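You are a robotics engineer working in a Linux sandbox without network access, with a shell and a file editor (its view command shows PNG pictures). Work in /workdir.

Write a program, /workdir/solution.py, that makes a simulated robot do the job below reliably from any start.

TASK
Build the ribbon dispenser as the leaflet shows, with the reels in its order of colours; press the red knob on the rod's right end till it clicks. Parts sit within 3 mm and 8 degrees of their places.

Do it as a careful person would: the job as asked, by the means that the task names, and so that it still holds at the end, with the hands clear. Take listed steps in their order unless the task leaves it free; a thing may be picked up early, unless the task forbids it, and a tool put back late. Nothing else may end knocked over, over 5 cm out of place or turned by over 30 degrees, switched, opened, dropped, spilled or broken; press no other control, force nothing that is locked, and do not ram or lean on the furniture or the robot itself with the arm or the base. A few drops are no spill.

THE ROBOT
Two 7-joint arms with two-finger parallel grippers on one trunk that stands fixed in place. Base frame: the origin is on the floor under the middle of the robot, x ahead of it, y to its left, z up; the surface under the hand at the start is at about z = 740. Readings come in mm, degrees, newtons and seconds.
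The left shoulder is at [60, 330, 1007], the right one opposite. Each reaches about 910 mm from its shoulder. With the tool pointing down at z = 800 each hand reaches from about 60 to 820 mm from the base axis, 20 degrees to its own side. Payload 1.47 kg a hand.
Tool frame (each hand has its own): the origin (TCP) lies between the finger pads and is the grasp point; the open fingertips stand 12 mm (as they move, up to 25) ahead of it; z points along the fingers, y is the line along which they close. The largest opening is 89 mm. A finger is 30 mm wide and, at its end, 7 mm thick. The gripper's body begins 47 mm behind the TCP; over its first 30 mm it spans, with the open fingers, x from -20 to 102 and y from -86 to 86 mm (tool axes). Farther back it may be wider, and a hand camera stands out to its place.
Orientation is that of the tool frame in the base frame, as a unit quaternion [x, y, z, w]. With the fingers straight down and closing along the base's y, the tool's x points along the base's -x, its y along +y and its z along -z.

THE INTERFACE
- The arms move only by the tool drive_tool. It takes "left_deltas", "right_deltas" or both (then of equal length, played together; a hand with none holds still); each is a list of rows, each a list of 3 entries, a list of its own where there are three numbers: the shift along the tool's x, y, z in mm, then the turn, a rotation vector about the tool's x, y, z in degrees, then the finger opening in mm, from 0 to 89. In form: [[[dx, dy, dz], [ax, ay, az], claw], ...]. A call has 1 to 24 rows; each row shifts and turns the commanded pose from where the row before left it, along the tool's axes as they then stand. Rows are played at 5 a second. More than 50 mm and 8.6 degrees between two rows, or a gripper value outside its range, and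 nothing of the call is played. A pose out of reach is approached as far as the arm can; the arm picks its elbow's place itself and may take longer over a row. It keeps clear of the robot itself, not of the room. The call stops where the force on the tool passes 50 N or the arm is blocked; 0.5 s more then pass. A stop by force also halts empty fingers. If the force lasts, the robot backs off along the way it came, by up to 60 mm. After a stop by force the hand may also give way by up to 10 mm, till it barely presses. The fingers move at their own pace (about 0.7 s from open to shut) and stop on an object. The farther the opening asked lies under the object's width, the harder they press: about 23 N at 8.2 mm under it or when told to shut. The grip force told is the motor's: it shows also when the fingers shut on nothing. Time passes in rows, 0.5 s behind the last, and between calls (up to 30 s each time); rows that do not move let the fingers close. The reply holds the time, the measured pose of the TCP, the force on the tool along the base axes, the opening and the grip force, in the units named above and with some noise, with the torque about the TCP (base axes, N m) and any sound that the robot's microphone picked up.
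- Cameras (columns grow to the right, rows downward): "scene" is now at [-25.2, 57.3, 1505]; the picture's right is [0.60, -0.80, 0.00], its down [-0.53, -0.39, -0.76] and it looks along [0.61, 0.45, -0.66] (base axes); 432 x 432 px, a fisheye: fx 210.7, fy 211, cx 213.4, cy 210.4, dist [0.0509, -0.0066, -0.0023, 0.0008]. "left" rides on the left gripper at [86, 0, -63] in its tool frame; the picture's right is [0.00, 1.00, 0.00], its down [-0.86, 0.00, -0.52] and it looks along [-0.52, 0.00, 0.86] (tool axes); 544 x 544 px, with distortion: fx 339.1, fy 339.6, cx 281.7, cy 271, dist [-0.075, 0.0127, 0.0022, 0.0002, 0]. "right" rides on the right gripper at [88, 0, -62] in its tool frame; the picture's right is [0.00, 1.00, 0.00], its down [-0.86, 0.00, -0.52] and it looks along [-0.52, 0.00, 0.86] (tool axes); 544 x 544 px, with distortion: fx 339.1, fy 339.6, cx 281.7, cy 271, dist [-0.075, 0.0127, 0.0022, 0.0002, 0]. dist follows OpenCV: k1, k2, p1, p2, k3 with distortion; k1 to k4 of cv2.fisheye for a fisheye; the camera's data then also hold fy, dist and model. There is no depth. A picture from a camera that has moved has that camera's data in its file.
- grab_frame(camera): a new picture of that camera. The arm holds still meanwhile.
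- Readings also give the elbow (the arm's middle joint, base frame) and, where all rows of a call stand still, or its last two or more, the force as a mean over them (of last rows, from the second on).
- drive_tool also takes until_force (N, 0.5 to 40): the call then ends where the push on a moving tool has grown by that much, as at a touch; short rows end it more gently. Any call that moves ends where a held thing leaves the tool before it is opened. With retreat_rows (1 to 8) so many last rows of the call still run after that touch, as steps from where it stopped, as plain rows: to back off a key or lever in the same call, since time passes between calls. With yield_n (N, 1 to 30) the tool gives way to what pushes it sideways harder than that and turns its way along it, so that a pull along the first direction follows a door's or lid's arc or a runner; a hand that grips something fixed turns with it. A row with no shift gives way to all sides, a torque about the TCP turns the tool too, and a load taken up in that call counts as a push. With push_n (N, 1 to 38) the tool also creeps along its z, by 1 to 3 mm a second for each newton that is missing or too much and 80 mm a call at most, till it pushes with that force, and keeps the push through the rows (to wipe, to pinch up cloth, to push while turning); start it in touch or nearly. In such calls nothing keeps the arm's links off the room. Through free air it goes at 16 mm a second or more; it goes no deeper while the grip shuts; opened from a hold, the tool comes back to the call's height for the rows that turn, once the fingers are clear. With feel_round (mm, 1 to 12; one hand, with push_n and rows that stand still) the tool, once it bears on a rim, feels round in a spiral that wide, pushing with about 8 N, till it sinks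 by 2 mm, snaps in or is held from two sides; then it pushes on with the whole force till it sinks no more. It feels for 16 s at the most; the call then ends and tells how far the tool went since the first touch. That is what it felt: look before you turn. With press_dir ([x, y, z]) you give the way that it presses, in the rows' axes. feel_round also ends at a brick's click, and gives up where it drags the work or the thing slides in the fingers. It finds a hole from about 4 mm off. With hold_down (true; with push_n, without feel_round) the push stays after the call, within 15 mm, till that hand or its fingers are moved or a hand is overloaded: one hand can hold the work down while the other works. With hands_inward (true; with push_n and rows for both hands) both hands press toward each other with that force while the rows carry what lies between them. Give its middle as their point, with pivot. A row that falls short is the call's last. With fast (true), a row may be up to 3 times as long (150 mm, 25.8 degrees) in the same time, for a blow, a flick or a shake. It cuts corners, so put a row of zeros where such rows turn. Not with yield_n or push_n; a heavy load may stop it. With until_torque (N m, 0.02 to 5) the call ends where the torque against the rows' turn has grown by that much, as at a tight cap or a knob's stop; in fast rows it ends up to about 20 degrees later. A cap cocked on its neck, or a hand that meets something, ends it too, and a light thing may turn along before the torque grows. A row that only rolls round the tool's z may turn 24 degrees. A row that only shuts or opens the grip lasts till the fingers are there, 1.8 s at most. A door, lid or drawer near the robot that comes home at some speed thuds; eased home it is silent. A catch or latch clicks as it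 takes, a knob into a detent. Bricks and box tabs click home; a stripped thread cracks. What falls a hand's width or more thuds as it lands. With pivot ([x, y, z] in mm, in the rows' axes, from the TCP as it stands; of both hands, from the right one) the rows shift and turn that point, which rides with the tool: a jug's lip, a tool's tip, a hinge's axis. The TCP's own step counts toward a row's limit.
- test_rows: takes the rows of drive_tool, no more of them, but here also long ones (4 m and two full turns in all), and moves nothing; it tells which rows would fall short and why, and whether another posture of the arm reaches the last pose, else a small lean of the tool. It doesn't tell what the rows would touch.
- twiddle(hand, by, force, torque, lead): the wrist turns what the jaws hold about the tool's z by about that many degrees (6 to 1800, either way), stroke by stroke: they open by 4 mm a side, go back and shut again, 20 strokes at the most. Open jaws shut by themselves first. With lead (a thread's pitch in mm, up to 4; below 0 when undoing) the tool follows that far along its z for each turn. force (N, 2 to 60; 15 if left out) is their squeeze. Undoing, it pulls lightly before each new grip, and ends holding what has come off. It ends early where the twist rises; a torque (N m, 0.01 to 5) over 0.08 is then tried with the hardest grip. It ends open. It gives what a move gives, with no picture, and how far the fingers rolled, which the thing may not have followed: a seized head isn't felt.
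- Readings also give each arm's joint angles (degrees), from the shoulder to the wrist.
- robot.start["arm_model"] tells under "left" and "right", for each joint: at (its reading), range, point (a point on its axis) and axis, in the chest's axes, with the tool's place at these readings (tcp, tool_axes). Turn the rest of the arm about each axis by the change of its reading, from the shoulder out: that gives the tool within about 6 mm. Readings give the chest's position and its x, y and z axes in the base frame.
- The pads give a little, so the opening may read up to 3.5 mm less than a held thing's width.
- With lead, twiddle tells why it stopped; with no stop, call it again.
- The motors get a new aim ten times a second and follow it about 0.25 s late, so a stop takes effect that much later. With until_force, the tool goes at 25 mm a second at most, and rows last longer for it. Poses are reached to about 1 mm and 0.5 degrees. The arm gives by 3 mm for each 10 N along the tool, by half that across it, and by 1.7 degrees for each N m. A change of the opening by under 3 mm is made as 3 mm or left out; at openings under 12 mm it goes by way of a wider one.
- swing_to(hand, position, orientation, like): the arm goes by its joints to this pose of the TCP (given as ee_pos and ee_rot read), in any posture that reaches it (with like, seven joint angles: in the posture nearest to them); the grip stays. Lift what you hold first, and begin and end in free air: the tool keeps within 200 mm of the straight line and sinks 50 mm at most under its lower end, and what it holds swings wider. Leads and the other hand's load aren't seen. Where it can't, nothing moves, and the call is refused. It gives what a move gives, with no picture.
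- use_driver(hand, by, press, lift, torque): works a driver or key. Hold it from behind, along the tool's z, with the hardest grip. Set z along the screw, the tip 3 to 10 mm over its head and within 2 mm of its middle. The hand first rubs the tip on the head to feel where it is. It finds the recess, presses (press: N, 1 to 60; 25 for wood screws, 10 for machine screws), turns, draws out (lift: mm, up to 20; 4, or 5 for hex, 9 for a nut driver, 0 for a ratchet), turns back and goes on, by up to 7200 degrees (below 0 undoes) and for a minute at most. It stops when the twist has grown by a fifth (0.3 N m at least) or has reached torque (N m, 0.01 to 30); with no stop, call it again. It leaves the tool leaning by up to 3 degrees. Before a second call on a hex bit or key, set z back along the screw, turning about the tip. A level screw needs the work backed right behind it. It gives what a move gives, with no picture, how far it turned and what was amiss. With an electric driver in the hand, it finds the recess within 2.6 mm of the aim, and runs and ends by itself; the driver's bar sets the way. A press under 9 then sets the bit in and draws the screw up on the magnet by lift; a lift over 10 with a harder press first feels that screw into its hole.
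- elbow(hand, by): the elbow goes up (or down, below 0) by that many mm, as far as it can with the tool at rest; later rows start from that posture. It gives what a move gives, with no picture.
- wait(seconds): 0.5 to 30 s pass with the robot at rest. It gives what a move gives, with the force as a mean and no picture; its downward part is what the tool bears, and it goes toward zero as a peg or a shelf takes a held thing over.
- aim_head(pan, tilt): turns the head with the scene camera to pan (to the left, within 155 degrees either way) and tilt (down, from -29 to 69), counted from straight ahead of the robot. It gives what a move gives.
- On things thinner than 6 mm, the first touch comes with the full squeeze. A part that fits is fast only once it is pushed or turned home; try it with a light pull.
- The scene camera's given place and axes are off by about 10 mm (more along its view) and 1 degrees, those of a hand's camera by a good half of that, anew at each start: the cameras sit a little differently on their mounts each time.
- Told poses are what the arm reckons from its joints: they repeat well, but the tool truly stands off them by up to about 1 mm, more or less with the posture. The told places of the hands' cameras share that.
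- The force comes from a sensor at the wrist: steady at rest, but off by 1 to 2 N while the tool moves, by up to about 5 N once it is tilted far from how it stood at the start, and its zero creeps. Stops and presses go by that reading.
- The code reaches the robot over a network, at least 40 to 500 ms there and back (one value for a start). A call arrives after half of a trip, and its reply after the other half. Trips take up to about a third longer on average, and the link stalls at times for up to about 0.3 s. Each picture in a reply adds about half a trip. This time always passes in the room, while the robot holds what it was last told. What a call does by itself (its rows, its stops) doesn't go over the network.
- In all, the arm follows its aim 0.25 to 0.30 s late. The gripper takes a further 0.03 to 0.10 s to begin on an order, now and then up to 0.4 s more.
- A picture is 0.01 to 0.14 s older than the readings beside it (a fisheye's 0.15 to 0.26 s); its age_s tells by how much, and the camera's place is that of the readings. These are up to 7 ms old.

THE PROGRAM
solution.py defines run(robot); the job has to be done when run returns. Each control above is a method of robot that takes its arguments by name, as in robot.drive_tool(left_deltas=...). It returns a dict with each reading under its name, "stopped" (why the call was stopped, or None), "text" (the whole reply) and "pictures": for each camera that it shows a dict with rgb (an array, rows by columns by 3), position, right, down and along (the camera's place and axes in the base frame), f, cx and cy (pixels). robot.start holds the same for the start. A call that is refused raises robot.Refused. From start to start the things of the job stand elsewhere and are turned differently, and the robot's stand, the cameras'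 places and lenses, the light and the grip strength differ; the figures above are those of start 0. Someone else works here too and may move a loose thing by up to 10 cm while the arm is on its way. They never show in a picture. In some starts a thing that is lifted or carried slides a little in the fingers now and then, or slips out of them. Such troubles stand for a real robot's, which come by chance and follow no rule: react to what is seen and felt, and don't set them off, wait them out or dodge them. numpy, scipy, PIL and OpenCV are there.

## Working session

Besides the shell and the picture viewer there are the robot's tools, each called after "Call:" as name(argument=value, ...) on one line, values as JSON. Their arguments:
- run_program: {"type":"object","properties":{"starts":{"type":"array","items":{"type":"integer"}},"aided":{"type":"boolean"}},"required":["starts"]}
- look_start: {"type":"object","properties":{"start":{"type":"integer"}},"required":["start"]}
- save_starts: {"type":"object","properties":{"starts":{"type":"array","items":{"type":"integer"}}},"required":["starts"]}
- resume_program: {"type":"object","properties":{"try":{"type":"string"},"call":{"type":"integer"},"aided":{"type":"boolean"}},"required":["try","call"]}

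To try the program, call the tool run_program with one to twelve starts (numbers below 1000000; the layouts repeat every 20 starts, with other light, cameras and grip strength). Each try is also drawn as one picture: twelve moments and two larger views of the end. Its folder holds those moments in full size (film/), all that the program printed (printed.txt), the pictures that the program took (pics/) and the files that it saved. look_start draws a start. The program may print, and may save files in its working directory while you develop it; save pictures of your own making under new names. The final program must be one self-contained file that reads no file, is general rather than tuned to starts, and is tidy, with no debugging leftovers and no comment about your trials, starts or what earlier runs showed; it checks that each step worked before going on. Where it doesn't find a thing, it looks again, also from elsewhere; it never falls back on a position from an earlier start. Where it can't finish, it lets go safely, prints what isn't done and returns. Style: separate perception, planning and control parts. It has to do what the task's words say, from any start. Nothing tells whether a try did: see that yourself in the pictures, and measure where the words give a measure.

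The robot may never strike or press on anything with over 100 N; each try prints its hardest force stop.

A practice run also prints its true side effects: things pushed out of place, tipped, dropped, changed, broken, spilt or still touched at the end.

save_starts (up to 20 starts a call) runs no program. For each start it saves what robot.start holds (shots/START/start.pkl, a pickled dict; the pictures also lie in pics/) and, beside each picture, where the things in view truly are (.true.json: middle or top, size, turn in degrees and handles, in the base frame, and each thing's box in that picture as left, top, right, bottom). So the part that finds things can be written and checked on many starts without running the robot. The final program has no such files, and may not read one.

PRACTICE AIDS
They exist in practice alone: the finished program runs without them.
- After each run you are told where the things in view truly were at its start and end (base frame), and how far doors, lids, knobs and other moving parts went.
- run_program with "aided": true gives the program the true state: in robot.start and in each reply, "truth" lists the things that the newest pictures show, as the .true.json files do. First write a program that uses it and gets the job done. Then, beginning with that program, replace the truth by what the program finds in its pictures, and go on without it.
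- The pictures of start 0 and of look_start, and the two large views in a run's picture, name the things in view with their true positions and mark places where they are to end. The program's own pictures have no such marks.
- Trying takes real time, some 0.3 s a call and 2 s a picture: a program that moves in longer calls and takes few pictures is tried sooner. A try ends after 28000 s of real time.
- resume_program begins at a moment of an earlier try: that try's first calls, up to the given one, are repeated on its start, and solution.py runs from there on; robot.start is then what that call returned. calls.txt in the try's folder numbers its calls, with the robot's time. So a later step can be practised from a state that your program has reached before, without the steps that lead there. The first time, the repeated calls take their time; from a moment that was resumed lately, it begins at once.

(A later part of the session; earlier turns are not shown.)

```bash
cd /workdir; cat src/a_*.py src/b_*.py
```

```text
"""Builds the ribbon dispenser with two arms.

Parts: geometry, models, perception, planning, control, and the job itself.
Lengths are in mm, angles in degrees, poses are 4 x 4 matrices in the base frame.
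"""
import copy
import functools
import itertools

import cv2
import numpy as np
from scipy.spatial import cKDTree
from scipy.spatial.transform import Rotation

# ---------------------------------------------------------------------------
# Geometry
# ---------------------------------------------------------------------------

UP = np.array([0.0, 0.0, 1.0])


def shift(x=0.0, y=0.0, z=0.0):
    pose = np.eye(4)
    pose[:3, 3] = x, y, z
    return pose


def turn(x=0.0, y=0.0, z=0.0):
    """The turn by a rotation vector."""
    pose = np.eye(4)
    pose[:3, :3] = Rotation.from_rotvec([x, y, z], degrees=True).as_matrix()
    return pose


def twist(six):
    return shift(*six[:3]) @ turn(*six[3:6])


def twists(sixes):
    poses = np.tile(np.eye(4), (len(sixes), 1, 1))
    poses[:, :3, :3], poses[:, :3, 3] = Rotation.from_rotvec(sixes[:, 3:], degrees=True).as_matrix(), sixes[:, :3]
    return poses


def untwist(pose):
    return np.r_[pose[:3, 3], Rotation.from_matrix(pose[:3, :3]).as_rotvec(degrees=True)]


def frame(origin, x, z):
    """The pose with this z axis and an x axis as near to the given one as can be."""
    z = unit(z)
    y = unit(np.cross(z, x))
    pose = shift(*origin)
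    pose[:3, :3] = np.column_stack([np.cross(y, z), y, z])
    return pose


def inverse(pose):
    out = np.eye(4)
    out[:3, :3] = pose[:3, :3].T
    out[:3, 3] = -pose[:3, :3].T @ pose[:3, 3]
    return out


def carry(pose, points):
    return np.asarray(points, float) @ pose[:3, :3].T + pose[:3, 3]


def carry_all(poses, points):
    return points @ np.swapaxes(poses[..., :3, :3], -1, -2) + poses[..., None, :3, 3]


def rolled(poses, toward):
    """The poses turned about their x axes, till their z axes point as nearly as they can this way."""
    out = poses.copy()
    out[..., :3, 1] = unit(np.cross(toward + 1e-6, poses[..., :3, 0]))
    out[..., :3, 2] = np.cross(poses[..., :3, 0], out[..., :3, 1])
    return out


def unit(vector):
    vector = np.asarray(vector, float)
    return vector / np.maximum(np.linalg.norm(vector, axis=-1, keepdims=True), 1e-12)


def wrap(angle):
    return (angle + 180.0) % 360.0 - 180.0


def yaw_of(pose):
    return float(np.degrees(np.arctan2(pose[1, 0], pose[0, 0])))


def angle_between(a, b):
    return float(np.degrees(np.arccos(np.clip(unit(a) @ unit(b), -1.0, 1.0))))


def apart(a, b):
    """Distance and angle between two poses."""
    six = untwist(inverse(a) @ b)
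    return float(np.linalg.norm(six[:3])), float(np.linalg.norm(six[3:]))


def blend(a, b, share):
    """The pose that lies this share of the way from a to b."""
    return a @ twist(share * untwist(inverse(a) @ b))



# ---------------------------------------------------------------------------
# Models: the shapes of the things, and of the hand
# ---------------------------------------------------------------------------

PITCH = 31.0          # from slot to slot on the board
SLOT_Y = 11.0         # the slots lie this far behind the board's middle
SLOT_FLOOR = 4.0
BOARD_TOP = 14.0
RIB_TOP = 21.0
AXLE_Z = 44.0         # the rod's height over the table
CHEEK_FACE = 80.5     # the cheeks' outer faces, from the board's middle
BAR_Y, BAR_Z = -31.0, 27.0
ROD_HALF = 96.5
ROD_NECK = -79.5      # where the rod's head meets its shaft
KNOB_HALF = 9.5
FINGER_HALF = 16.0    # half a finger's width


class Box:
    """A box between two corners, given in the frame pose."""

    def __init__(self, low, high, pose=np.eye(4)):
        self.low, self.high = np.minimum(low, high).astype(float), np.maximum(low, high).astype(float)
        self.pose = pose

    def at(self, pose, margin=0.0):
        return Box(self.low - margin, self.high + margin, pose @ self.pose)

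    def gap(self, points):
        """How far the points are outside; below zero, inside."""
        local = carry(inverse(self.pose), points)
        over = np.maximum(self.low - local, local - self.high)
        return np.linalg.norm(np.maximum(over, 0.0), axis=-1) + np.minimum(over.max(axis=-1), 0.0)

    def crossing(self, points, eye):
        """Where the lines from the points to the eye enter and leave the box, and their ways."""
        back = inverse(self.pose)
        points = carry(back, points)
        way = carry(back, eye) - points
        length = np.linalg.norm(way, axis=1)
        way = way / length[:, None] + 1e-9
        a, b = (self.low - points) / way, (self.high - points) / way
        enter = np.maximum(np.minimum(a, b).max(axis=1), 0.6)
        return enter, np.minimum(np.maximum(a, b).min(axis=1), length), way

    def hides(self, points, eye):
        enter, leave, _ = self.crossing(points, eye)
        return leave > enter

    def lattice(self, spacing):
        axes = [np.linspace(a, b, int(np.ceil((b - a) / spacing)) + 1) for a, b in zip(self.low, self.high)]
        return np.stack(np.meshgrid(*axes), axis=-1).reshape(-1, 3)

    def centreline(self):
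        return carry(self.pose, np.linspace(0, 1, 25)[:, None] * [0, 0, self.high[2]])

    def skin(self, spacing):
        points = self.lattice(spacing)
        outside = (np.isclose(points, self.low) | np.isclose(points, self.high)).any(axis=1)
        return carry(self.pose, points[outside])


class Shape:
    """A rigid shape: its creases, its solid, boxes that enclose it, and its flanks if it is round about x."""

    def __init__(self, creases, solid, boxes, flanks=()):
        self.solid, self.boxes, self.flanks = solid, boxes, flanks
        self.hull = Box(np.min([box.low for box in boxes], axis=0), np.max([box.high for box in boxes], axis=0))
        self.middle = (self.hull.low + self.hull.high) / 2
        samples = [self.sample(crease) for crease in creases]
        self.points, self.tangents = (np.vstack(column) for column in zip(*samples))
        lattice = self.hull.lattice(2.0)
        steps = np.vstack([np.eye(3), -np.eye(3)]) * 1.5
        deep = np.all([solid(*(lattice + step).T) & (self.hull.gap(lattice + step) < 0) for step in steps], axis=0)
        self.core = np.random.default_rng(0).permutation(lattice[deep])[:300]
        self.skin = np.vstack([box.skin(6.0) for box in boxes])

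    @staticmethod
    def sample(line, spacing=2.0):
        line = np.asarray(line, float)
        legs = np.diff(line, axis=0)
        run = np.r_[0.0, np.cumsum(np.linalg.norm(legs, axis=1))]
        count = max(1, int(run[-1] / spacing))
        at = (np.arange(count) + 0.5) / count * run[-1]
        leg = np.searchsorted(run, at) - 1
        return line[leg] + unit(legs[leg]) * (at - run[leg])[:, None], unit(legs[leg])

    def edges(self, eye):
        """Points on the creases and on the outline seen from the eye, with their tangents."""
        samples = [(self.points, self.tangents)]
        distance, side = np.hypot(eye[1], eye[2]), np.arctan2(eye[2], eye[1])
        for (x0, r0), (x1, r1) in self.flanks:
            share = (r0 + (r1 - r0) / (x1 - x0) * (eye[0] - x0)) / max(distance, 1e-6)
            if abs(share) < 1:
                for angle in side + np.arccos(share) * np.array([-1, 1]):
                    c, s = np.cos(angle), np.sin(angle)
                    samples.append(self.sample([(x0, r0 * c, r0 * s), (x1, r1 * c, r1 * s)]))
        return tuple(np.vstack(column) for column in zip(*samples))

    def hides(self, points, eye):
        enter, leave, way = self.hull.crossing(points, eye)
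        hidden = leave > enter
        depth = enter[hidden, None] + (leave - enter)[hidden, None] * np.linspace(0.03, 0.99, 28) ** 1.4
        probes = points[hidden, None] + way[hidden, None] * depth[..., None]
        hidden[hidden] = self.solid(*np.moveaxis(probes, -1, 0)).any(axis=1)
        return hidden


def rectangle(x0, x1, y0, y1, z):
    corners = [(x0, y0, z), (x1, y0, z), (x1, y1, z), (x0, y1, z)]
    return [[corners[i - 1], corners[i]] for i in range(4)]


def circle(x, radius, z=0.0):
    angle = np.linspace(0, 2 * np.pi, 73)
    return np.column_stack([np.full(73, x), radius * np.cos(angle), z + radius * np.sin(angle)])


def board_shape():
    """x runs from left to right, y to the back, z up from the table."""
    creases = rectangle(-92, 92, -45, 45, BOARD_TOP)
    for x in PITCH * (np.arange(6) - 2.5):
        creases += rectangle(x - 3.5, x + 3.5, SLOT_Y - 22.5, SLOT_Y + 22.5, BOARD_TOP)
    for x, side in itertools.product(PITCH * (np.arange(5) - 2), (-1, 1)):
        creases += rectangle(x - 11, x + 11, SLOT_Y + 16 * side, SLOT_Y + 22 * side, RIB_TOP)

    def solid(x, y, z):
        u, v = np.abs(x - PITCH * np.clip(np.round(x / PITCH), -2, 2)), np.abs(y - SLOT_Y)
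        slot = (np.abs(u - PITCH / 2) < 3.6) & (v < 22.6)
        rib = (u < 10.9) & (v > 16.1) & (v < 21.9) & (z < RIB_TOP - 0.1)
        return (z < BOARD_TOP - 0.1) & (np.abs(x) < 91.9) & (np.abs(y) < 44.9) & ~slot | rib

    ribs = [Box([-73, SLOT_Y + 16 * side, BOARD_TOP], [73, SLOT_Y + 22 * side, RIB_TOP]) for side in (-1, 1)]
    return Shape(creases, solid, [Box([-92, -45, 0], [92, 45, BOARD_TOP])] + ribs)


def holder_shape(x, y, top, posts):
    def solid(a, b, c):
        return (np.abs(a) < x - 0.1) & (np.abs(b) < y - 0.1) & (c < top - 0.1)

    return Shape(rectangle(-x, x, -y, y, top) + rectangle(-x, x, -y, y, 0.0), solid,
                 [Box([-x, -y, 0], [x, y, top])] + posts)


def plate_shape(arm):
    """A divider, or with its arm toward -y a cheek. x runs through it, z up from the middle of its foot."""
    first = np.arctan2(-26, 22) + np.arccos(14 / np.hypot(26, 22))
    angle = np.linspace(first, np.pi - first, 25)
    arc = np.column_stack([14 * np.cos(angle), 40 + 14 * np.sin(angle)])
    rest = [(-22, 14), (-22, 0)]
    boxes = [Box([-3, -22, 0], [3, 22, 24]), Box([-3, -19, 24], [3, 19, 36]), Box([-3, -15, 36], [3, 15, 54])]
    if arm:
        rest = [(-19.8, 21.7), (-29.5, 29.3), (-37.4, 29.3), (-37.4, 19), (-46.6, 19), (-46.6, 29.3),
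                (-52, 29.3), (-52, 10.6), (-22, 10.6), (-22, 0)]
        boxes.append(Box([-3, -52, 10.6], [3, -19, 29.3]))
    corners = [arc[-1], *rest, (22, 0), (22, 14), arc[0]]
    creases = [[(-2.9, *corner), (2.9, *corner)] for corner in rest[1:] + [(22, 0)]]
    for x in (-2.9, 2.9):
        creases += [[(x, *a), (x, *b)] for a, b in zip(corners, corners[1:])]
        creases += [np.column_stack([np.full(len(arc), x), arc]), circle(x, 5, 40)]
    face = np.zeros((560, 760), np.uint8)
    cv2.fillPoly(face, [np.round((np.vstack([arc, corners[1:-1]]) + [53, 1]) * 10).astype(np.int32)], 1)
    cv2.circle(face, (530, 410), 50, 0, -1)
    face = cv2.erode(face, np.ones((5, 5))) > 0

    def solid(x, y, z):
        row, column = np.clip(z * 10 + 10.5, 0, 559).astype(int), np.clip(y * 10 + 530.5, 0, 759).astype(int)
        return face[row, column] & (np.abs(x) < 2.8)

    return Shape(creases, solid, boxes)


def round_shape(profile, rings, flanks, boxes, bore=0.0):
    """A shape that is round about x; profile and rings are pairs of x and radius."""
    xs, radii = np.array(profile, float).T

    def solid(x, y, z):
        radius = np.hypot(y, z)
        return (radius < np.interp(x, xs, radii) - 0.12) & (radius >= bore) & (x > xs[0] + 0.1) & (x < xs[-1] - 0.1)

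    return Shape([circle(*ring) for ring in rings], solid, [Box([a, -r, -r], [b, r, r]) for a, b, r in boxes], flanks)


def reel_shape():
    profile = [(-11, 28), (-9.5, 28), (-9.49, 26.5), (9.49, 26.5), (9.5, 28), (11, 28)]
    rings = [(x, r) for x in (-11, 11) for r in (28, 22, 12, 7)] + profile[2:4]
    shape = round_shape(profile, rings, [profile[2:4]], [(-11, 11, 28)], bore=7.1)
    shape.boxes = [Box([-11, -y, -z], [11, y, z]) for y, z in ((28, 10), (26, 20), (20, 26), (10, 28))]
    shape.skin = np.vstack([circle(x, 28)[::3] for x in (-11, 0, 11)])
    return shape


def rod_shape():
    """The head lies toward -x."""
    profile = [(-96.5, 8), (-93.5, 11), (-81, 11), (ROD_NECK, 9.5), (ROD_NECK + 0.01, 4), (94, 4), (ROD_HALF, 2)]
    return round_shape(profile, profile, [profile[i:i + 2] for i in (0, 1, 4, 5)],
                       [(-ROD_HALF, ROD_NECK, 11), (ROD_NECK, ROD_HALF, 4)])


def knob_shape():
    """The bore opens toward -x."""
    profile = [(-KNOB_HALF, 9), (-7.5, 11), (6.5, 11), (KNOB_HALF, 8)]
    return round_shape(profile, profile + [(-KNOB_HALF, 5.2)], [profile[1:3], profile[2:4]],
                       [(-KNOB_HALF, KNOB_HALF, 11)])


def bar_shape():
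    profile = [(-86.5, 6.5), (-83.5, 6.5), (-83.49, 3.8), (83.49, 3.8), (83.5, 6.5), (86.5, 6.5)]
    return round_shape(profile, profile[:2] + profile[4:], [profile[i:i + 2] for i in (0, 2, 4)],
                       [(-86.5, -83.5, 6.5), (-83.5, 83.5, 4), (83.5, 86.5, 6.5)])


def fingers_shape():
    """The dark outline that the open fingers show to their own camera, in the tool frame."""
    creases, boxes = [], []
    for side in (-1, 1):
        inner, outer = 45.2 * side, 52.1 * side
        creases += [[(-16, inner, 7.7), (-16, inner, -21.9)], [(-12, inner, 11.7), (12, inner, 11.7)],
                    [(16, outer, 8.1), (16, outer, -3.9)], [(14, 47.2 * side, 12.3), (14, 50.7 * side, 12.3)]]
        boxes.append(Box([-16, inner, -30], [16, outer, 12.3]))
    return Shape(creases, lambda x, y, z: np.zeros(np.shape(x), bool), boxes)


SHAPES = {
    "board": board_shape(),
    "reel holder": holder_shape(128, 28, 8, [Box([-122, -24, 8], [122, 24, 15])]),
    "plate holder": holder_shape(112, 32, 14, []),
    "rod holder": holder_shape(75, 45, 8, [Box([x, y, 8], [x + 12, y + 18, 25]) for x in (-63, 51) for y in (-41, 23)]),
    "cheek": plate_shape(arm=True),
    "divider": plate_shape(arm=False),
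    "reel": reel_shape(),
    "rod": rod_shape(),
    "knob": knob_shape(),
    "bar": bar_shape(),
    "fingers": fingers_shape(),
}

# The seats of each holder: the kinds of part that a seat may hold, and the seat's place.
SEATS = {
    "reel holder": [(("reel",), shift(54.0 * (i - 2), 0, 38)) for i in range(5)],
    "plate holder": [(("divider", "cheek"), shift(37.6 * (i - 2.5), 0, 4)) for i in range(6)],
    "rod holder": [(("rod",), shift(-2, 32, 24)), (("knob",), shift(0, 0, 19)), (("bar",), shift(0, -32, 24))],
}


def fingertip(opening):
    """How far the fingertips stand ahead of the TCP."""
    return np.sqrt(55.0 ** 2 - (opening / 2 - 8.9) ** 2) - 30.0


def hand_boxes(opening):
    """Boxes that enclose a hand, in its tool frame: first the fingers, last the camera and the wrist."""
    tip, half = fingertip(opening), opening / 2
    boxes = []
    for y0, y1, z0, z1, x in ((half, half + 7.5, tip - 10, tip, FINGER_HALF),
                              (half, half + 12.5, tip - 42, tip - 10, FINGER_HALF),
                              (half - 6, half + 20, tip - 58, tip - 38, 18),
                              (0, max(50, half + 40), -80, tip - 54, 18)):
        boxes += [Box([-x, y0 * side, z0], [x, y1 * side, z1]) for side in (-1, 1)]
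    return boxes + [Box([-38, -52, -165], [38, 52, -47]), Box([-66, -21, -136], [-38, 21, -84]),
                    Box([38, -26, -110], [106, 26, -47]), Box([-52, -52, -300], [52, 52, -165])]
```

```bash
cd /workdir; cat src/e_*.py
```

```text
# ---------------------------------------------------------------------------
# Planning: grasps, vantages, routes, and a site for the board
# ---------------------------------------------------------------------------

OPEN = 89.0
SHOULDER = {"left": np.array([60.0, 330.0, 1007.0]), "right": np.array([60.0, -330.0, 1007.0])}
SIDE = {"left": 1.0, "right": -1.0}
OTHER = {"left": "right", "right": "left"}
UPPER_ARM, FOREARM = 298.0, 354.0
FINGERS_DOWN = turn(y=180)
FACING = -90.0                  # the board's yaw when its front is turned to the robot
MOST_TILT = 62.0                # of a tool that takes or places something
CRAMPED = 40.0                  # a grasp that costs this much would touch something else
HOPELESS = 150.0                # a grasp that costs this much is not tried
MEETING = np.array([430.0, 0.0, 190.0])     # where a part is handed on, over the table


def pointing(yaw, lean=0.0):
    """The tool pointing down, its camera on the side opposite to the yaw; a lean lifts the camera."""
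    return turn(z=yaw) @ turn(y=lean) @ FINGERS_DOWN


def looking_at(point, distance, yaw, pitch):
    """The tool's pose for its camera to look at a point, toward the yaw and pitched from straight down."""
    tool = pointing(yaw, 31.1 - pitch)
    camera = tool @ CAMERA_MOUNT
    return shift(*(np.asarray(point) - distance * camera[:3, 2] - camera[:3, 3])) @ tool


def raised(pose, height):
    return shift(z=height) @ pose


def backed(tool, distance):
    return tool @ shift(z=-distance)


def tilt(tool):
    return angle_between(tool[:3, 2], -UP)


def heading(tool):
    _, _, z, w = Rotation.from_matrix(tool[:3, :3] @ FINGERS_DOWN[:3, :3]).as_quat()
    return wrap(2 * np.degrees(np.arctan2(z, w)))


def bearing(hand, tool):
    offset = tool[:3, 3] - SHOULDER[hand]
    return np.degrees(np.arctan2(offset[1], offset[0]))


def winding(hand, tool):
    """About how far the last joint is turned from one of its stops; the other is at 360."""
    return (SIDE[hand] * (heading(tool) - bearing(hand, tool))) % 360.0


def wrist(hand, tool):
    flange = carry(tool, [0, 0, -247])
    inward = SHOULDER[hand] - flange
    return flange + 76 * unit(inward - (inward @ tool[:3, 2]) * tool[:3, 2])


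def high_elbow(hand, tool):
    """Where the elbow is when it is held as high as it can be."""
    end = wrist(hand, tool)
    span = min(np.linalg.norm(end - SHOULDER[hand]), UPPER_ARM + FOREARM - 1)
    along = unit(end - SHOULDER[hand])
    run = (span ** 2 + UPPER_ARM ** 2 - FOREARM ** 2) / (2 * span)
    return SHOULDER[hand] + run * along + np.sqrt(max(UPPER_ARM ** 2 - run ** 2, 0)) * unit(UP - along[2] * along)


def forearm(hand, tool):
    end = wrist(hand, tool)
    return Box([-52, -52, -50], [52, 52, FOREARM], frame(end, UP, high_elbow(hand, tool) - end))


def strain(hand, tool):
    """A cost for poses near the end of the arm's reach or of the last joint's travel."""
    stretch = np.linalg.norm(wrist(hand, tool) - SHOULDER[hand])
    return (max(stretch - 595, 0) / 10) ** 2 + (max(abs(winding(hand, tool) - 180) - 135, 0) / 7) ** 2


def closeness(gap, wish):
    """A cost for a gap that is narrower than wished."""
    return 8 * (max(wish - gap, 0) / wish) ** 2 + (CRAMPED - 5 * gap if gap < 0.3 else 0)


def track(hand, start, wound, goals, step=40.0):
    """The poses, one for each row, that lead through the goals. The tool turns the way that its last joint allows."""
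    poses = []
    for goal in goals:
        rewound = winding(hand, goal)
        if abs(wrap(rewound - wound)) < 20:
            rewound = wound + wrap(rewound - wound)
        yaw, spin = heading(start), SIDE[hand] * (rewound - wound) + bearing(hand, goal) - bearing(hand, start)
        first = turn(z=-yaw) @ shift(*-start[:3, 3]) @ start
        last = turn(z=-yaw - spin) @ shift(*-goal[:3, 3]) @ goal
        move = goal[:3, 3] - start[:3, 3]
        count = int(np.ceil(max(np.linalg.norm(move) / step, (abs(spin) + apart(first, last)[1]) / 8, 1)))
        for share in np.arange(1, count + 1) / count:
            poses.append(shift(*(start[:3, 3] + share * move)) @ turn(z=yaw + spin * share) @ blend(first, last, share))
        poses.append(poses[-1])
        start, wound = goal, rewound
    return poses


def hand_skin(opening, *others):
    """Points on a hand, and on its fingers also at other openings."""
    return np.vstack([box.skin(5.0 if i < 4 else 14.0) for i, box in enumerate(hand_boxes(opening))]
                     + [box.skin(5.0) for other in others for box in hand_boxes(other)[:4]])


class Grip:
    """How a kind of thing is held: the opening before, its width, the opening after, the tool's poses on it with
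    their costs, the turns of the thing that make no difference, how it may slide in the fingers, and its weight."""

    def __init__(self, opening, width, release, holds, ways, play=LOOSE, weight=0.2):
        self.opening, self.width, self.release = opening, width, release
        self.holds = sorted(holds, key=lambda option: option[0])
        self.ways, self.play, self.weight = np.array(ways), play, weight


def holds(point, pasts, width, yaws, leans=(0,), side=np.eye(4), extra=0.0):
    """Poses of the tool whose fingertips go past a point by some distance, each with a cost; the deeper the better.
    The tool comes from above, or from where side turns that."""
    return [(extra + abs(lean) / 40 + (max(pasts) - past) / 2,
             backed(shift(*point) @ side @ pointing(yaw, lean), fingertip(width) - past))
            for past in pasts for yaw in yaws for lean in leans]


AS_IS = [np.eye(4)]
EITHER_FACE = [np.eye(4), HALF_TURN]
ROLLED = [turn(x=angle) for angle in np.arange(0, 360, 7.5)]
ROLLED_EITHER_END = ROLLED + [HALF_TURN @ way for way in ROLLED]
PLATE_PLAY = (0.15, 3, 3, 5, 0.4, 0.4)
PLATE_LEANS = (0, 12, 24, 36, -12, -24, -36)
ROD_HEAD = (ROD_NECK - 1.5 - FINGER_HALF, 0, 0)
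KNOB_HOLDS = [(price, shift(1.5 + FINGER_HALF - KNOB_HALF + back) @ hold) for yaw, extra in ((180, 0), (0, 8))
              for back, past, dearer in ((0, 9, 0), (0, 6, 3), (7, 6, 12))
              for price, hold in holds((0, 0, 0), (past,), 22, (yaw,), extra=extra + dearer)]
# A knob that stands on its bore is taken aslant, with a corner of each finger pointing at the table.
KNOB_HOLDS += [(12, hold @ shift(FINGER_HALF)) for _, hold in holds((1 - KNOB_HALF, 0, 0), (0,), 22, (180,), (-35, -45))]
BAR_HOLDS = [hold for x in (0, -30, 30) for past, extra in ((4.5, 0), (1.8, 8))
             for hold in holds((x, 0, 0), (past,), 8, (0,), extra=extra + abs(x) / 8)]
GRIPS = {
    "board": Grip(58, 44, 58, holds((0, SLOT_Y, 15), (0,), 44, (0, 180)), AS_IS, weight=3.0),
    "cheek": Grip(24, 6, 18, holds((0, 0, 42), (20, 16, 12, 4), 6, (-90, 90), PLATE_LEANS), AS_IS, PLATE_PLAY),
    "divider": Grip(24, 6, 18, holds((0, 0, 42), (20, 16, 12, 4), 6, (-90,), PLATE_LEANS), EITHER_FACE, PLATE_PLAY),
    "reel": Grip(70, 56, 66, holds((0, 0, 0), (22, 17, 12, 7), 56, (0,), (0, 10, 20, -10, -20)), ROLLED_EITHER_END,
                 (3, 0.2, 3, 0, 5, 0.7), 1.0),
    "rod": Grip(36, 22, 36, holds(ROD_HEAD, (20, 14, 9), 22, (0,)) + holds(ROD_HEAD, (14, 9), 22, (180,), extra=10),
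                ROLLED, (3, 1.2, 5, 0, 3, 0.7)),
    "knob": Grip(29, 22, 36, KNOB_HOLDS, ROLLED, (3, 0.2, 3, 0, 5, 1)),
    "bar": Grip(22, 8, 13, BAR_HOLDS, ROLLED_EITHER_END, (3, 0.2, 3, 0, 3, 0.5)),
}
BAR_WAYS = np.array([turn(x=35) @ way for way in EITHER_FACE])      # the hand leans away from the reels

# Where a part that lies badly can be pinched: the point between the fingers, the ways across, the width, how far the
# fingertips go past the point, and a cost, which is high where little room is left for the other hand to take over.
THROUGH, SIDEWAYS, UPRIGHT = np.eye(3)[:, None]
RADIAL = [way[:3, 1] for way in ROLLED[:24:2]]
PLATE_PINCHES = [((0, 0, 27), UPRIGHT, 54, (6, 2, 0.5), 6), ((0, 0, 7), THROUGH, 6, (7, 0), 0),
                 ((0, 0, 30), THROUGH, 6, (7, 0), 6)]
PINCHES = {
    "cheek": [((0, -15, 12.3), SIDEWAYS, 74, (6, 2, 0.5), 0), ((0, -42, 20), UPRIGHT, 18.7, (6, 2, 0.5), 0),
              ((0, -42, 16), THROUGH, 6, (7, 0), 2)] + PLATE_PINCHES,
    "divider": [((0, 0, z), SIDEWAYS, 44, (6, 2, 0.5), price) for z, price in ((7, 0), (12, 2))] + PLATE_PINCHES,
    "reel": [((0, 0, 0), RADIAL, 56, (7, 0), 0), ((0, 0, 0), THROUGH, 22, (-8, -16), 6)],
    "rod": [((x, 0, 0), RADIAL, 8, (3.5, 1.5), price) for x, price in ((25, 0), (70, 1), (-30, 6))],
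    "knob": [((-3, 0, 0), RADIAL, 22, (0,), 10), ((0, 0, 0), RADIAL, 22, (7, 3), 16),
             ((0, 0, 0), THROUGH, 19, (7, 3), 16)],
    "bar": [((x, 0, 0), RADIAL, 8, (4.5, 1.8), 0) for x in (-64, 64)],
}


def rescues(part):
    """Grips for a part that lies badly, from above as far as its pose allows."""
    up = part.pose()[2, :3]
    for room, (point, ways, width, pasts, price) in itertools.product((14, 6), PINCHES[part.kind]):
        for across in ways:
            if abs(up @ across) < 0.75:
                side = frame((0, 0, 0), np.cross(across, up), up - (up @ across) * across)
                options = holds(point, pasts, width, (0, 180), (0, 20, -20, 40, -40), side, price + (14 - room) / 3)
                options = [(cost + abs(x) / 4, hold @ shift(x)) for cost, hold in options for x in (0, 6, -6, 12, -12)]
                yield Grip(min(width + room, OPEN), width, min(width + 10, OPEN), options, AS_IS,
                           weight=GRIPS[part.kind].weight)


def fits(part, hold, width):
    """Whether a hand with this hold on a part meets nothing of it but what it is to grip."""
    points = carry(inverse(hold), part.shape.points)
    return min(box.gap(points).min() for box in hand_boxes(width + 1)) > -0.1


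def places():
    """Where the parts belong on the board: the slots and the bays from left to right, then rod, knob and bar."""
    return ([shift(PITCH * (i - 2.5), SLOT_Y, SLOT_FLOOR) for i in range(6)],
            [shift(PITCH * (i - 2), SLOT_Y, AXLE_Z) for i in range(5)],
            shift(-CHEEK_FACE - 1 - ROD_NECK, SLOT_Y, AXLE_Z), shift(CHEEK_FACE + KNOB_HALF + 1, SLOT_Y, AXLE_Z),
            shift(0, BAR_Y, BAR_Z))


SLOTS, BAYS, ROD_PLACE, KNOB_PLACE, BAR_PLACE = places()
ALL_PLACES = {"cheek": SLOTS[::5], "divider": SLOTS[1:5], "reel": BAYS, "rod": [ROD_PLACE], "knob": [KNOB_PLACE],
              "bar": [BAR_PLACE]}


class Planner:
    """Chooses poses and ways that keep clear of what the scene holds. The stance tells how the hands stand."""

    def __init__(self, scene, stance):
        self.scene, self.stance = scene, stance
        self.balked = []        # poses of a tool at which taking something has failed

    def held_by(self, hand):
        return next((thing for thing in self.scene.things if thing.parent == hand), None)

    def fixtures(self, without=()):
        """Boxes about the table, the leaflets and all that is not in a hand."""
        boxes = [Box([-2000, -2000, -50], [2000, 2000, 0], self.scene.table.pose())]
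        boxes += [Box([-214, -50, -90], [214, 310, 2], pose) for pose in self.scene.leaflets]
        for thing in self.scene.things:
            if thing not in without and not thing.in_hand():
                boxes += [box.at(thing.pose()) for box in thing.shape.boxes]
        return boxes

    def arm_boxes(self, hand):
        tool, held = self.stance.aim[hand], self.held_by(hand)
        boxes = [box.at(tool, 6.0) for box in hand_boxes(self.stance.width(hand))] + [forearm(hand, tool)]
        return boxes + ([box.at(tool @ held.link.pose) for box in held.shape.boxes] if held else [])

    def body(self, opening, held=None):
        """Points on a hand and on what it holds, in the tool frame."""
        points = hand_skin(round(opening))
        return np.vstack([points, carry(held.link.pose, held.shape.skin)]) if held else points

    @staticmethod
    def gaps(hand, tool, body, boxes):
        """How far a hand at this pose, with its forearm, stays from each box; far counts as 40."""
        points = np.vstack([carry(tool, body), forearm(hand, tool).centreline()])
        radii = np.r_[np.zeros(len(body)), np.full(len(points) - len(body), 55.0)]
        gaps = np.full(len(boxes), 40.0)
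        rough = points[::12]
        for i, box in enumerate(boxes):
            if box.gap(rough).min() < 130:
                gaps[i] = min((box.gap(points) - radii).min(), 40.0)
        return gaps

    def cost(self, hand, tool, body, boxes, wish=8.0):
        return strain(hand, tool) + closeness(self.gaps(hand, tool, body, boxes).min(), wish)

    def best_way(self, hand, pose, ways, hold, body, boxes, bound=np.inf):
        """The cost, and the turn of the thing at this pose, with which a hold on it suits the hand best."""
        tools, best = pose @ ways @ hold, (bound, None)
        for i in np.argsort(tools[:, 2, 2]):
            price = tilt(tools[i]) / 15
            if tilt(tools[i]) > MOST_TILT or price >= best[0]:
                break
            price += sum(12 * np.exp(-sum(apart(tools[i], tool)) / 25) for tool in self.balked)
            for back, share in ((0, 1.0), (9, 0.3), (30, 0.2), (60, 0.3)):
                if price + share * strain(hand, backed(tools[i], back)) >= best[0]:
                    break
                price += share * self.cost(hand, backed(tools[i], back), body, boxes)
            else:
                best = min(best, (price, ways[i]), key=lambda option: option[0])
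        return best

    def place_way(self, hand, part, place, hold, bound=np.inf):
        grip = GRIPS[part.kind]
        ways, without = grip.ways, [part]
        if part.kind == "bar":
            ways, without = BAR_WAYS, [part] + self.scene.all_of("reel")
        pose = self.scene.the("board").pose() @ place
        return self.best_way(hand, pose, ways, hold, hand_skin(grip.release), self.fixtures(without), bound)

    def grasp(self, hand, part, place=None, bound=HOPELESS):
        """The cost, the grip, the turn of the part and the hold on it that suit both taking and placing it; with no
        place, for just taking it up."""
        best, boxes = (bound, None, None, None), self.fixtures([part])
        for grip in rescues(part) if place is None else [GRIPS[part.kind]]:
            body = hand_skin(grip.opening, grip.width)
            for price, hold in grip.holds:
                if price >= best[0]:
                    break
                cost, way = self.best_way(hand, part.pose(), grip.ways, hold, body, boxes, best[0] - price)
                if way is None or place is None and not fits(part, hold, grip.width):
                    continue
                if place is not None:
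                    price += self.place_way(hand, part, place, hold, best[0] - price - cost)[0] + 1e-6
                if price + cost < best[0]:
                    best = (price + cost, grip, way, hold)
        return best

    def meetings(self, giver, opening, part, place):
        """Ways to hand a part on, the best first: the giver's pose, the taker's turn of the part and its hold."""
        taker, grip, first = OTHER[giver], GRIPS[part.kind], inverse(part.link.pose)
        boxes = [box.at(first) for width in (self.stance.width(giver), opening) for box in hand_boxes(width)]
        body, options = self.body(grip.opening), []
        for price, hold in grip.holds:
            price += self.place_way(taker, part, place, hold, 20.0)[0]
            for way in grip.ways[::max(1, len(grip.ways) // 24)] if price < 20 else []:
                second = way @ hold
                gap = min(box.gap(carry(second, body)).min() for box in boxes)
                if gap < 1 or angle_between(first[:3, 2], second[:3, 2]) > 2 * MOST_TILT:
                    continue
                across = backed(second, 150)[:3, 3] - backed(first, 150)[:3, 3]
                between = frame(part.shape.middle, across, first[:3, 2] + second[:3, 2])
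                for yaw in range(-60, 61, 20):
                    pose = frame(MEETING + self.scene.height * UP, turn(z=yaw)[:3, 1] * SIDE[taker], -UP) @ inverse(between)
                    cost = (price + closeness(gap, 10) + abs(yaw) / 20 + abs(tilt(pose @ first) - 45) / 15
                            + strain(giver, pose @ first) + strain(taker, pose @ second))
                    options.append((cost, pose @ first, way, hold))
        return [option[1:] for option in sorted(options, key=lambda option: option[0])]

    def drag(self, part):
        """The hand and its two poses for drawing a part into the open, with the shut fingers pressed on it."""
        pose, boxes, best = part.pose(), self.fixtures([part])[1:], (np.inf, None, None, None)
        points, middle = carry(pose, part.shape.points), carry(pose, part.shape.core.mean(axis=0))

        def room(move):
            gaps = np.min([box.gap(points + move) for box in boxes], axis=0)
            return gaps.min(), np.minimum(gaps, 40).mean()

        for yaw, length in itertools.product(range(0, 360, 20), (25, 45, 65)):
            move = length * turn(z=yaw)[:3, 0]
            squeeze = min(room(0)[0], 0) - min(room(move * share)[0] for share in (0.25, 0.5, 0.75, 1))
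            price = 2 * max(squeeze, 0) + room(0)[1] - room(move)[1] + length / 60
            price += 10 * (not self.scene.bare((middle + move)[None] * [1, 1, 0] + self.scene.height * UP)[0])
            for hand, spin in itertools.product(HANDS, range(0, 360, 45)) if price < best[0] else []:
                tool = backed(shift(*middle[:2], points[:, 2].max()) @ pointing(spin), fingertip(0))
                cost = price + sum(self.cost(hand, shift(*move * share) @ tool, hand_skin(0), boxes) for share in (0, 0.5, 1))
                best = min(best, (cost, hand, tool, shift(*move) @ tool), key=lambda option: option[0])
        return best[1:]

    def lowest(self, hand):
        """The height of the lowest point of a hand and what it holds."""
        return carry(self.stance.aim[hand], self.body(self.stance.width(hand), self.held_by(hand)))[:, 2].min()

    def clear_spot(self, hand):
        """The tool's pose for setting down what it holds on bare table, where both hands can get at it."""
        held = self.held_by(hand)
        tool, body = self.stance.aim[hand], self.body(self.stance.width(hand), held)
        middle = carry(tool @ held.link.pose, held.shape.middle)
        tool = shift(-middle[0], -middle[1], self.scene.height - self.lowest(hand)) @ tool
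        boxes, around = self.fixtures()[1:], Box([-50, -50, 0], [50, 50, 0]).lattice(25.0) + self.scene.height * UP

        def cost(spot):
            bare = self.scene.bare(around + spot).mean()
            return (self.cost(hand, shift(*spot) @ tool, body, boxes, 40) + 30 * (1 - bare)
                    + sum(strain(either, shift(*spot + (self.scene.height + 20) * UP) @ pointing(SIDE[either] * 180))
                          for either in HANDS) / 4 + np.linalg.norm((spot - MEETING)[:2]) / 150)

        return shift(*min(Box([260, -300, 0], [620, 300, 0]).lattice(20.0), key=cost)) @ tool

    def route(self, hand, goal, opening):
        """The poses of a clear way to the goal, and by how much it falls short of being clear."""
        start, wound, held = self.stance.aim[hand], self.stance.wound(hand), self.held_by(hand)
        body = self.body(self.stance.width(hand), held)
        if not held and abs(opening - self.stance.width(hand)) > 3:
            body = np.vstack([body, self.body(opening)])
        fixtures, arm = self.fixtures(), self.arm_boxes(OTHER[hand])
        boxes = fixtures + arm
        room, step = (24.0, 25.0) if held else (13.0, 40.0)
        wanted = np.minimum(np.minimum(self.gaps(hand, start, body, boxes), room) - 1, np.r_[
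            self.gaps(hand, goal, body, fixtures) - 1, np.full(len(arm), 5.0)])
        if (self.gaps(hand, goal, body, boxes) < wanted).any():
            return [], np.inf
        best = ([], np.inf)
        for vias in self.detours(hand, start, goal):
            poses, short = track(hand, start, wound, vias + [goal], step), 0.0
            for gaps in self.gaps_along(hand, [start] + poses, body, boxes):
                short = max(short, (wanted - gaps).max())
                if short >= best[1]:
                    break
            best = min(best, (poses, short), key=lambda option: option[1])
            if short <= 0:
                break
        return best

    def gaps_along(self, hand, poses, body, boxes):
        """The gaps at the poses, and between them where something is near."""
        before = self.gaps(hand, poses[0], body, boxes)
        for a, b in zip(poses, poses[1:]):
            after = self.gaps(hand, b, body, boxes)
            yield after
            if before.min() + after.min() < 60 and sum(apart(a, b)) > 8:
                yield from (self.gaps(hand, blend(a, b, share), body, boxes) for share in (0.5, 0.25, 0.75))
            before = after

    @staticmethod
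    def detours(hand, start, goal):
        """Lists of poses to pass, the shortest ways first."""
        yield []
        top = max(start[2, 3], goal[2, 3])
        for rise, back, out in sorted(itertools.product((0, 18, 40, 75, 130), (0, 40, 90), (0, 90)), key=sum):
            over = [raised(pose, top + rise - pose[2, 3]) for pose in (start, goal)]
            aside = [shift(-back, SIDE[hand] * out) @ pose for pose in over] if back or out else []
            yield over[:1] + aside + over[1:]

    @staticmethod
    def standoff(part, hold, opening):
        """How far back from a hold on a part the fingertips are clear of it."""
        return max(fingertip(opening) - carry(inverse(hold), part.shape.skin)[:, 2].min(), 0.0) + 6

    def rest(self, hand, others):
        """A pose high at the hand's own side, out of the way of these poses of the other, and wound much as it is."""
        side = max(420, *(SIDE[hand] * pose[1, 3] + 330 for pose in others))
        tool = shift(370, SIDE[hand] * side, self.scene.height + 240)
        wound = np.clip(self.stance.wound(hand), 60, 300)
        return tool @ pointing(bearing(hand, tool) + SIDE[hand] * wound)

    def vantages(self, hand, sample, points, wishes):
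        """Poses for a hand to see the points, the best first, of wishes that give cost, distance, yaw and pitch."""
        boxes = self.fixtures() + self.arm_boxes(OTHER[hand])
        wishes, priced, given = sorted(wishes, reverse=True), [], []
        while wishes or priced:
            if wishes and not (priced and priced[-1][0] <= wishes[-1][0]):
                price, *where = wishes.pop()
                tool = looking_at(points.mean(axis=0), *where)
                view = sample.moved({hand: tool, OTHER[hand]: self.stance.aim[OTHER[hand]]},
                                    {hand: OPEN, OTHER[hand]: self.stance.width(OTHER[hand])})
                price += self.cost(hand, tool, hand_skin(OPEN), boxes, wish=25.0)
                price += 12 * (1 - view.shows(points, self.scene.things).mean())
                priced = sorted(priced + [(price, tool)], key=lambda option: -option[0])
                continue
            tool = priced.pop()[1]
            if all(sum(apart(tool, other)) > 45 for other in given):
                given.append(tool)
                yield tool

    def site(self):
        """The pose on the table at which the board is best built on; its present one if that will do."""
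        board = self.scene.the("board")
        here = board.pose()
        boxes = self.fixtures([board] + self.scene.load(board))[1:]
        leaflets = boxes[:len(self.scene.leaflets)]
        footprint = Box([-92, -45, 0], [92, 45, 0]).lattice(15.0)
        axle = shift(0, SLOT_Y, AXLE_Z + 14)

        def cost(pose):
            gap = min(box.gap(carry(pose, board.shape.skin)).min() for box in boxes)
            total = (max(18 - gap, 0) / 4) ** 2 + (100 if gap < 4 else 0) + (wrap(yaw_of(pose) - FACING) / 18) ** 2
            total += strain("right", pose @ SLOTS[0] @ shift(z=110) @ pointing(-90, 12))
            total += strain("left", pose @ BAYS[-1] @ shift(z=70) @ pointing(0, -5))
            for hand, x, yaw in (("left", -275, 0), ("left", -98, 0), ("right", 125, 180)):
                total += self.cost(hand, pose @ axle @ shift(x) @ pointing(yaw), hand_skin(36), leaflets, 20.0)
            return total

        if cost(here) < 3:
            return here
        sites = [shift(x, y) @ shift(*here[:3, 3]) @ turn(z=FACING + yaw)
                 for x in range(-60, 61, 15) for y in range(-60, 61, 20) for yaw in range(-24, 25, 8)]
        sites = [pose for pose in sites if min(box.gap(carry(pose, footprint)).min() for box in boxes) > 4]
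        ranked = sorted(((cost(pose) + apart(pose, here)[0] / 60 + 1.5, pose) for pose in sites), key=lambda o: o[0])
        for price, pose in ranked:
            if price > cost(here):
                break
            spots = carry(pose, footprint)
            if (self.scene.bare(spots) | (board.shape.hull.at(here).gap(spots) < 12)).mean() > 0.93:
                return pose
        return here
```

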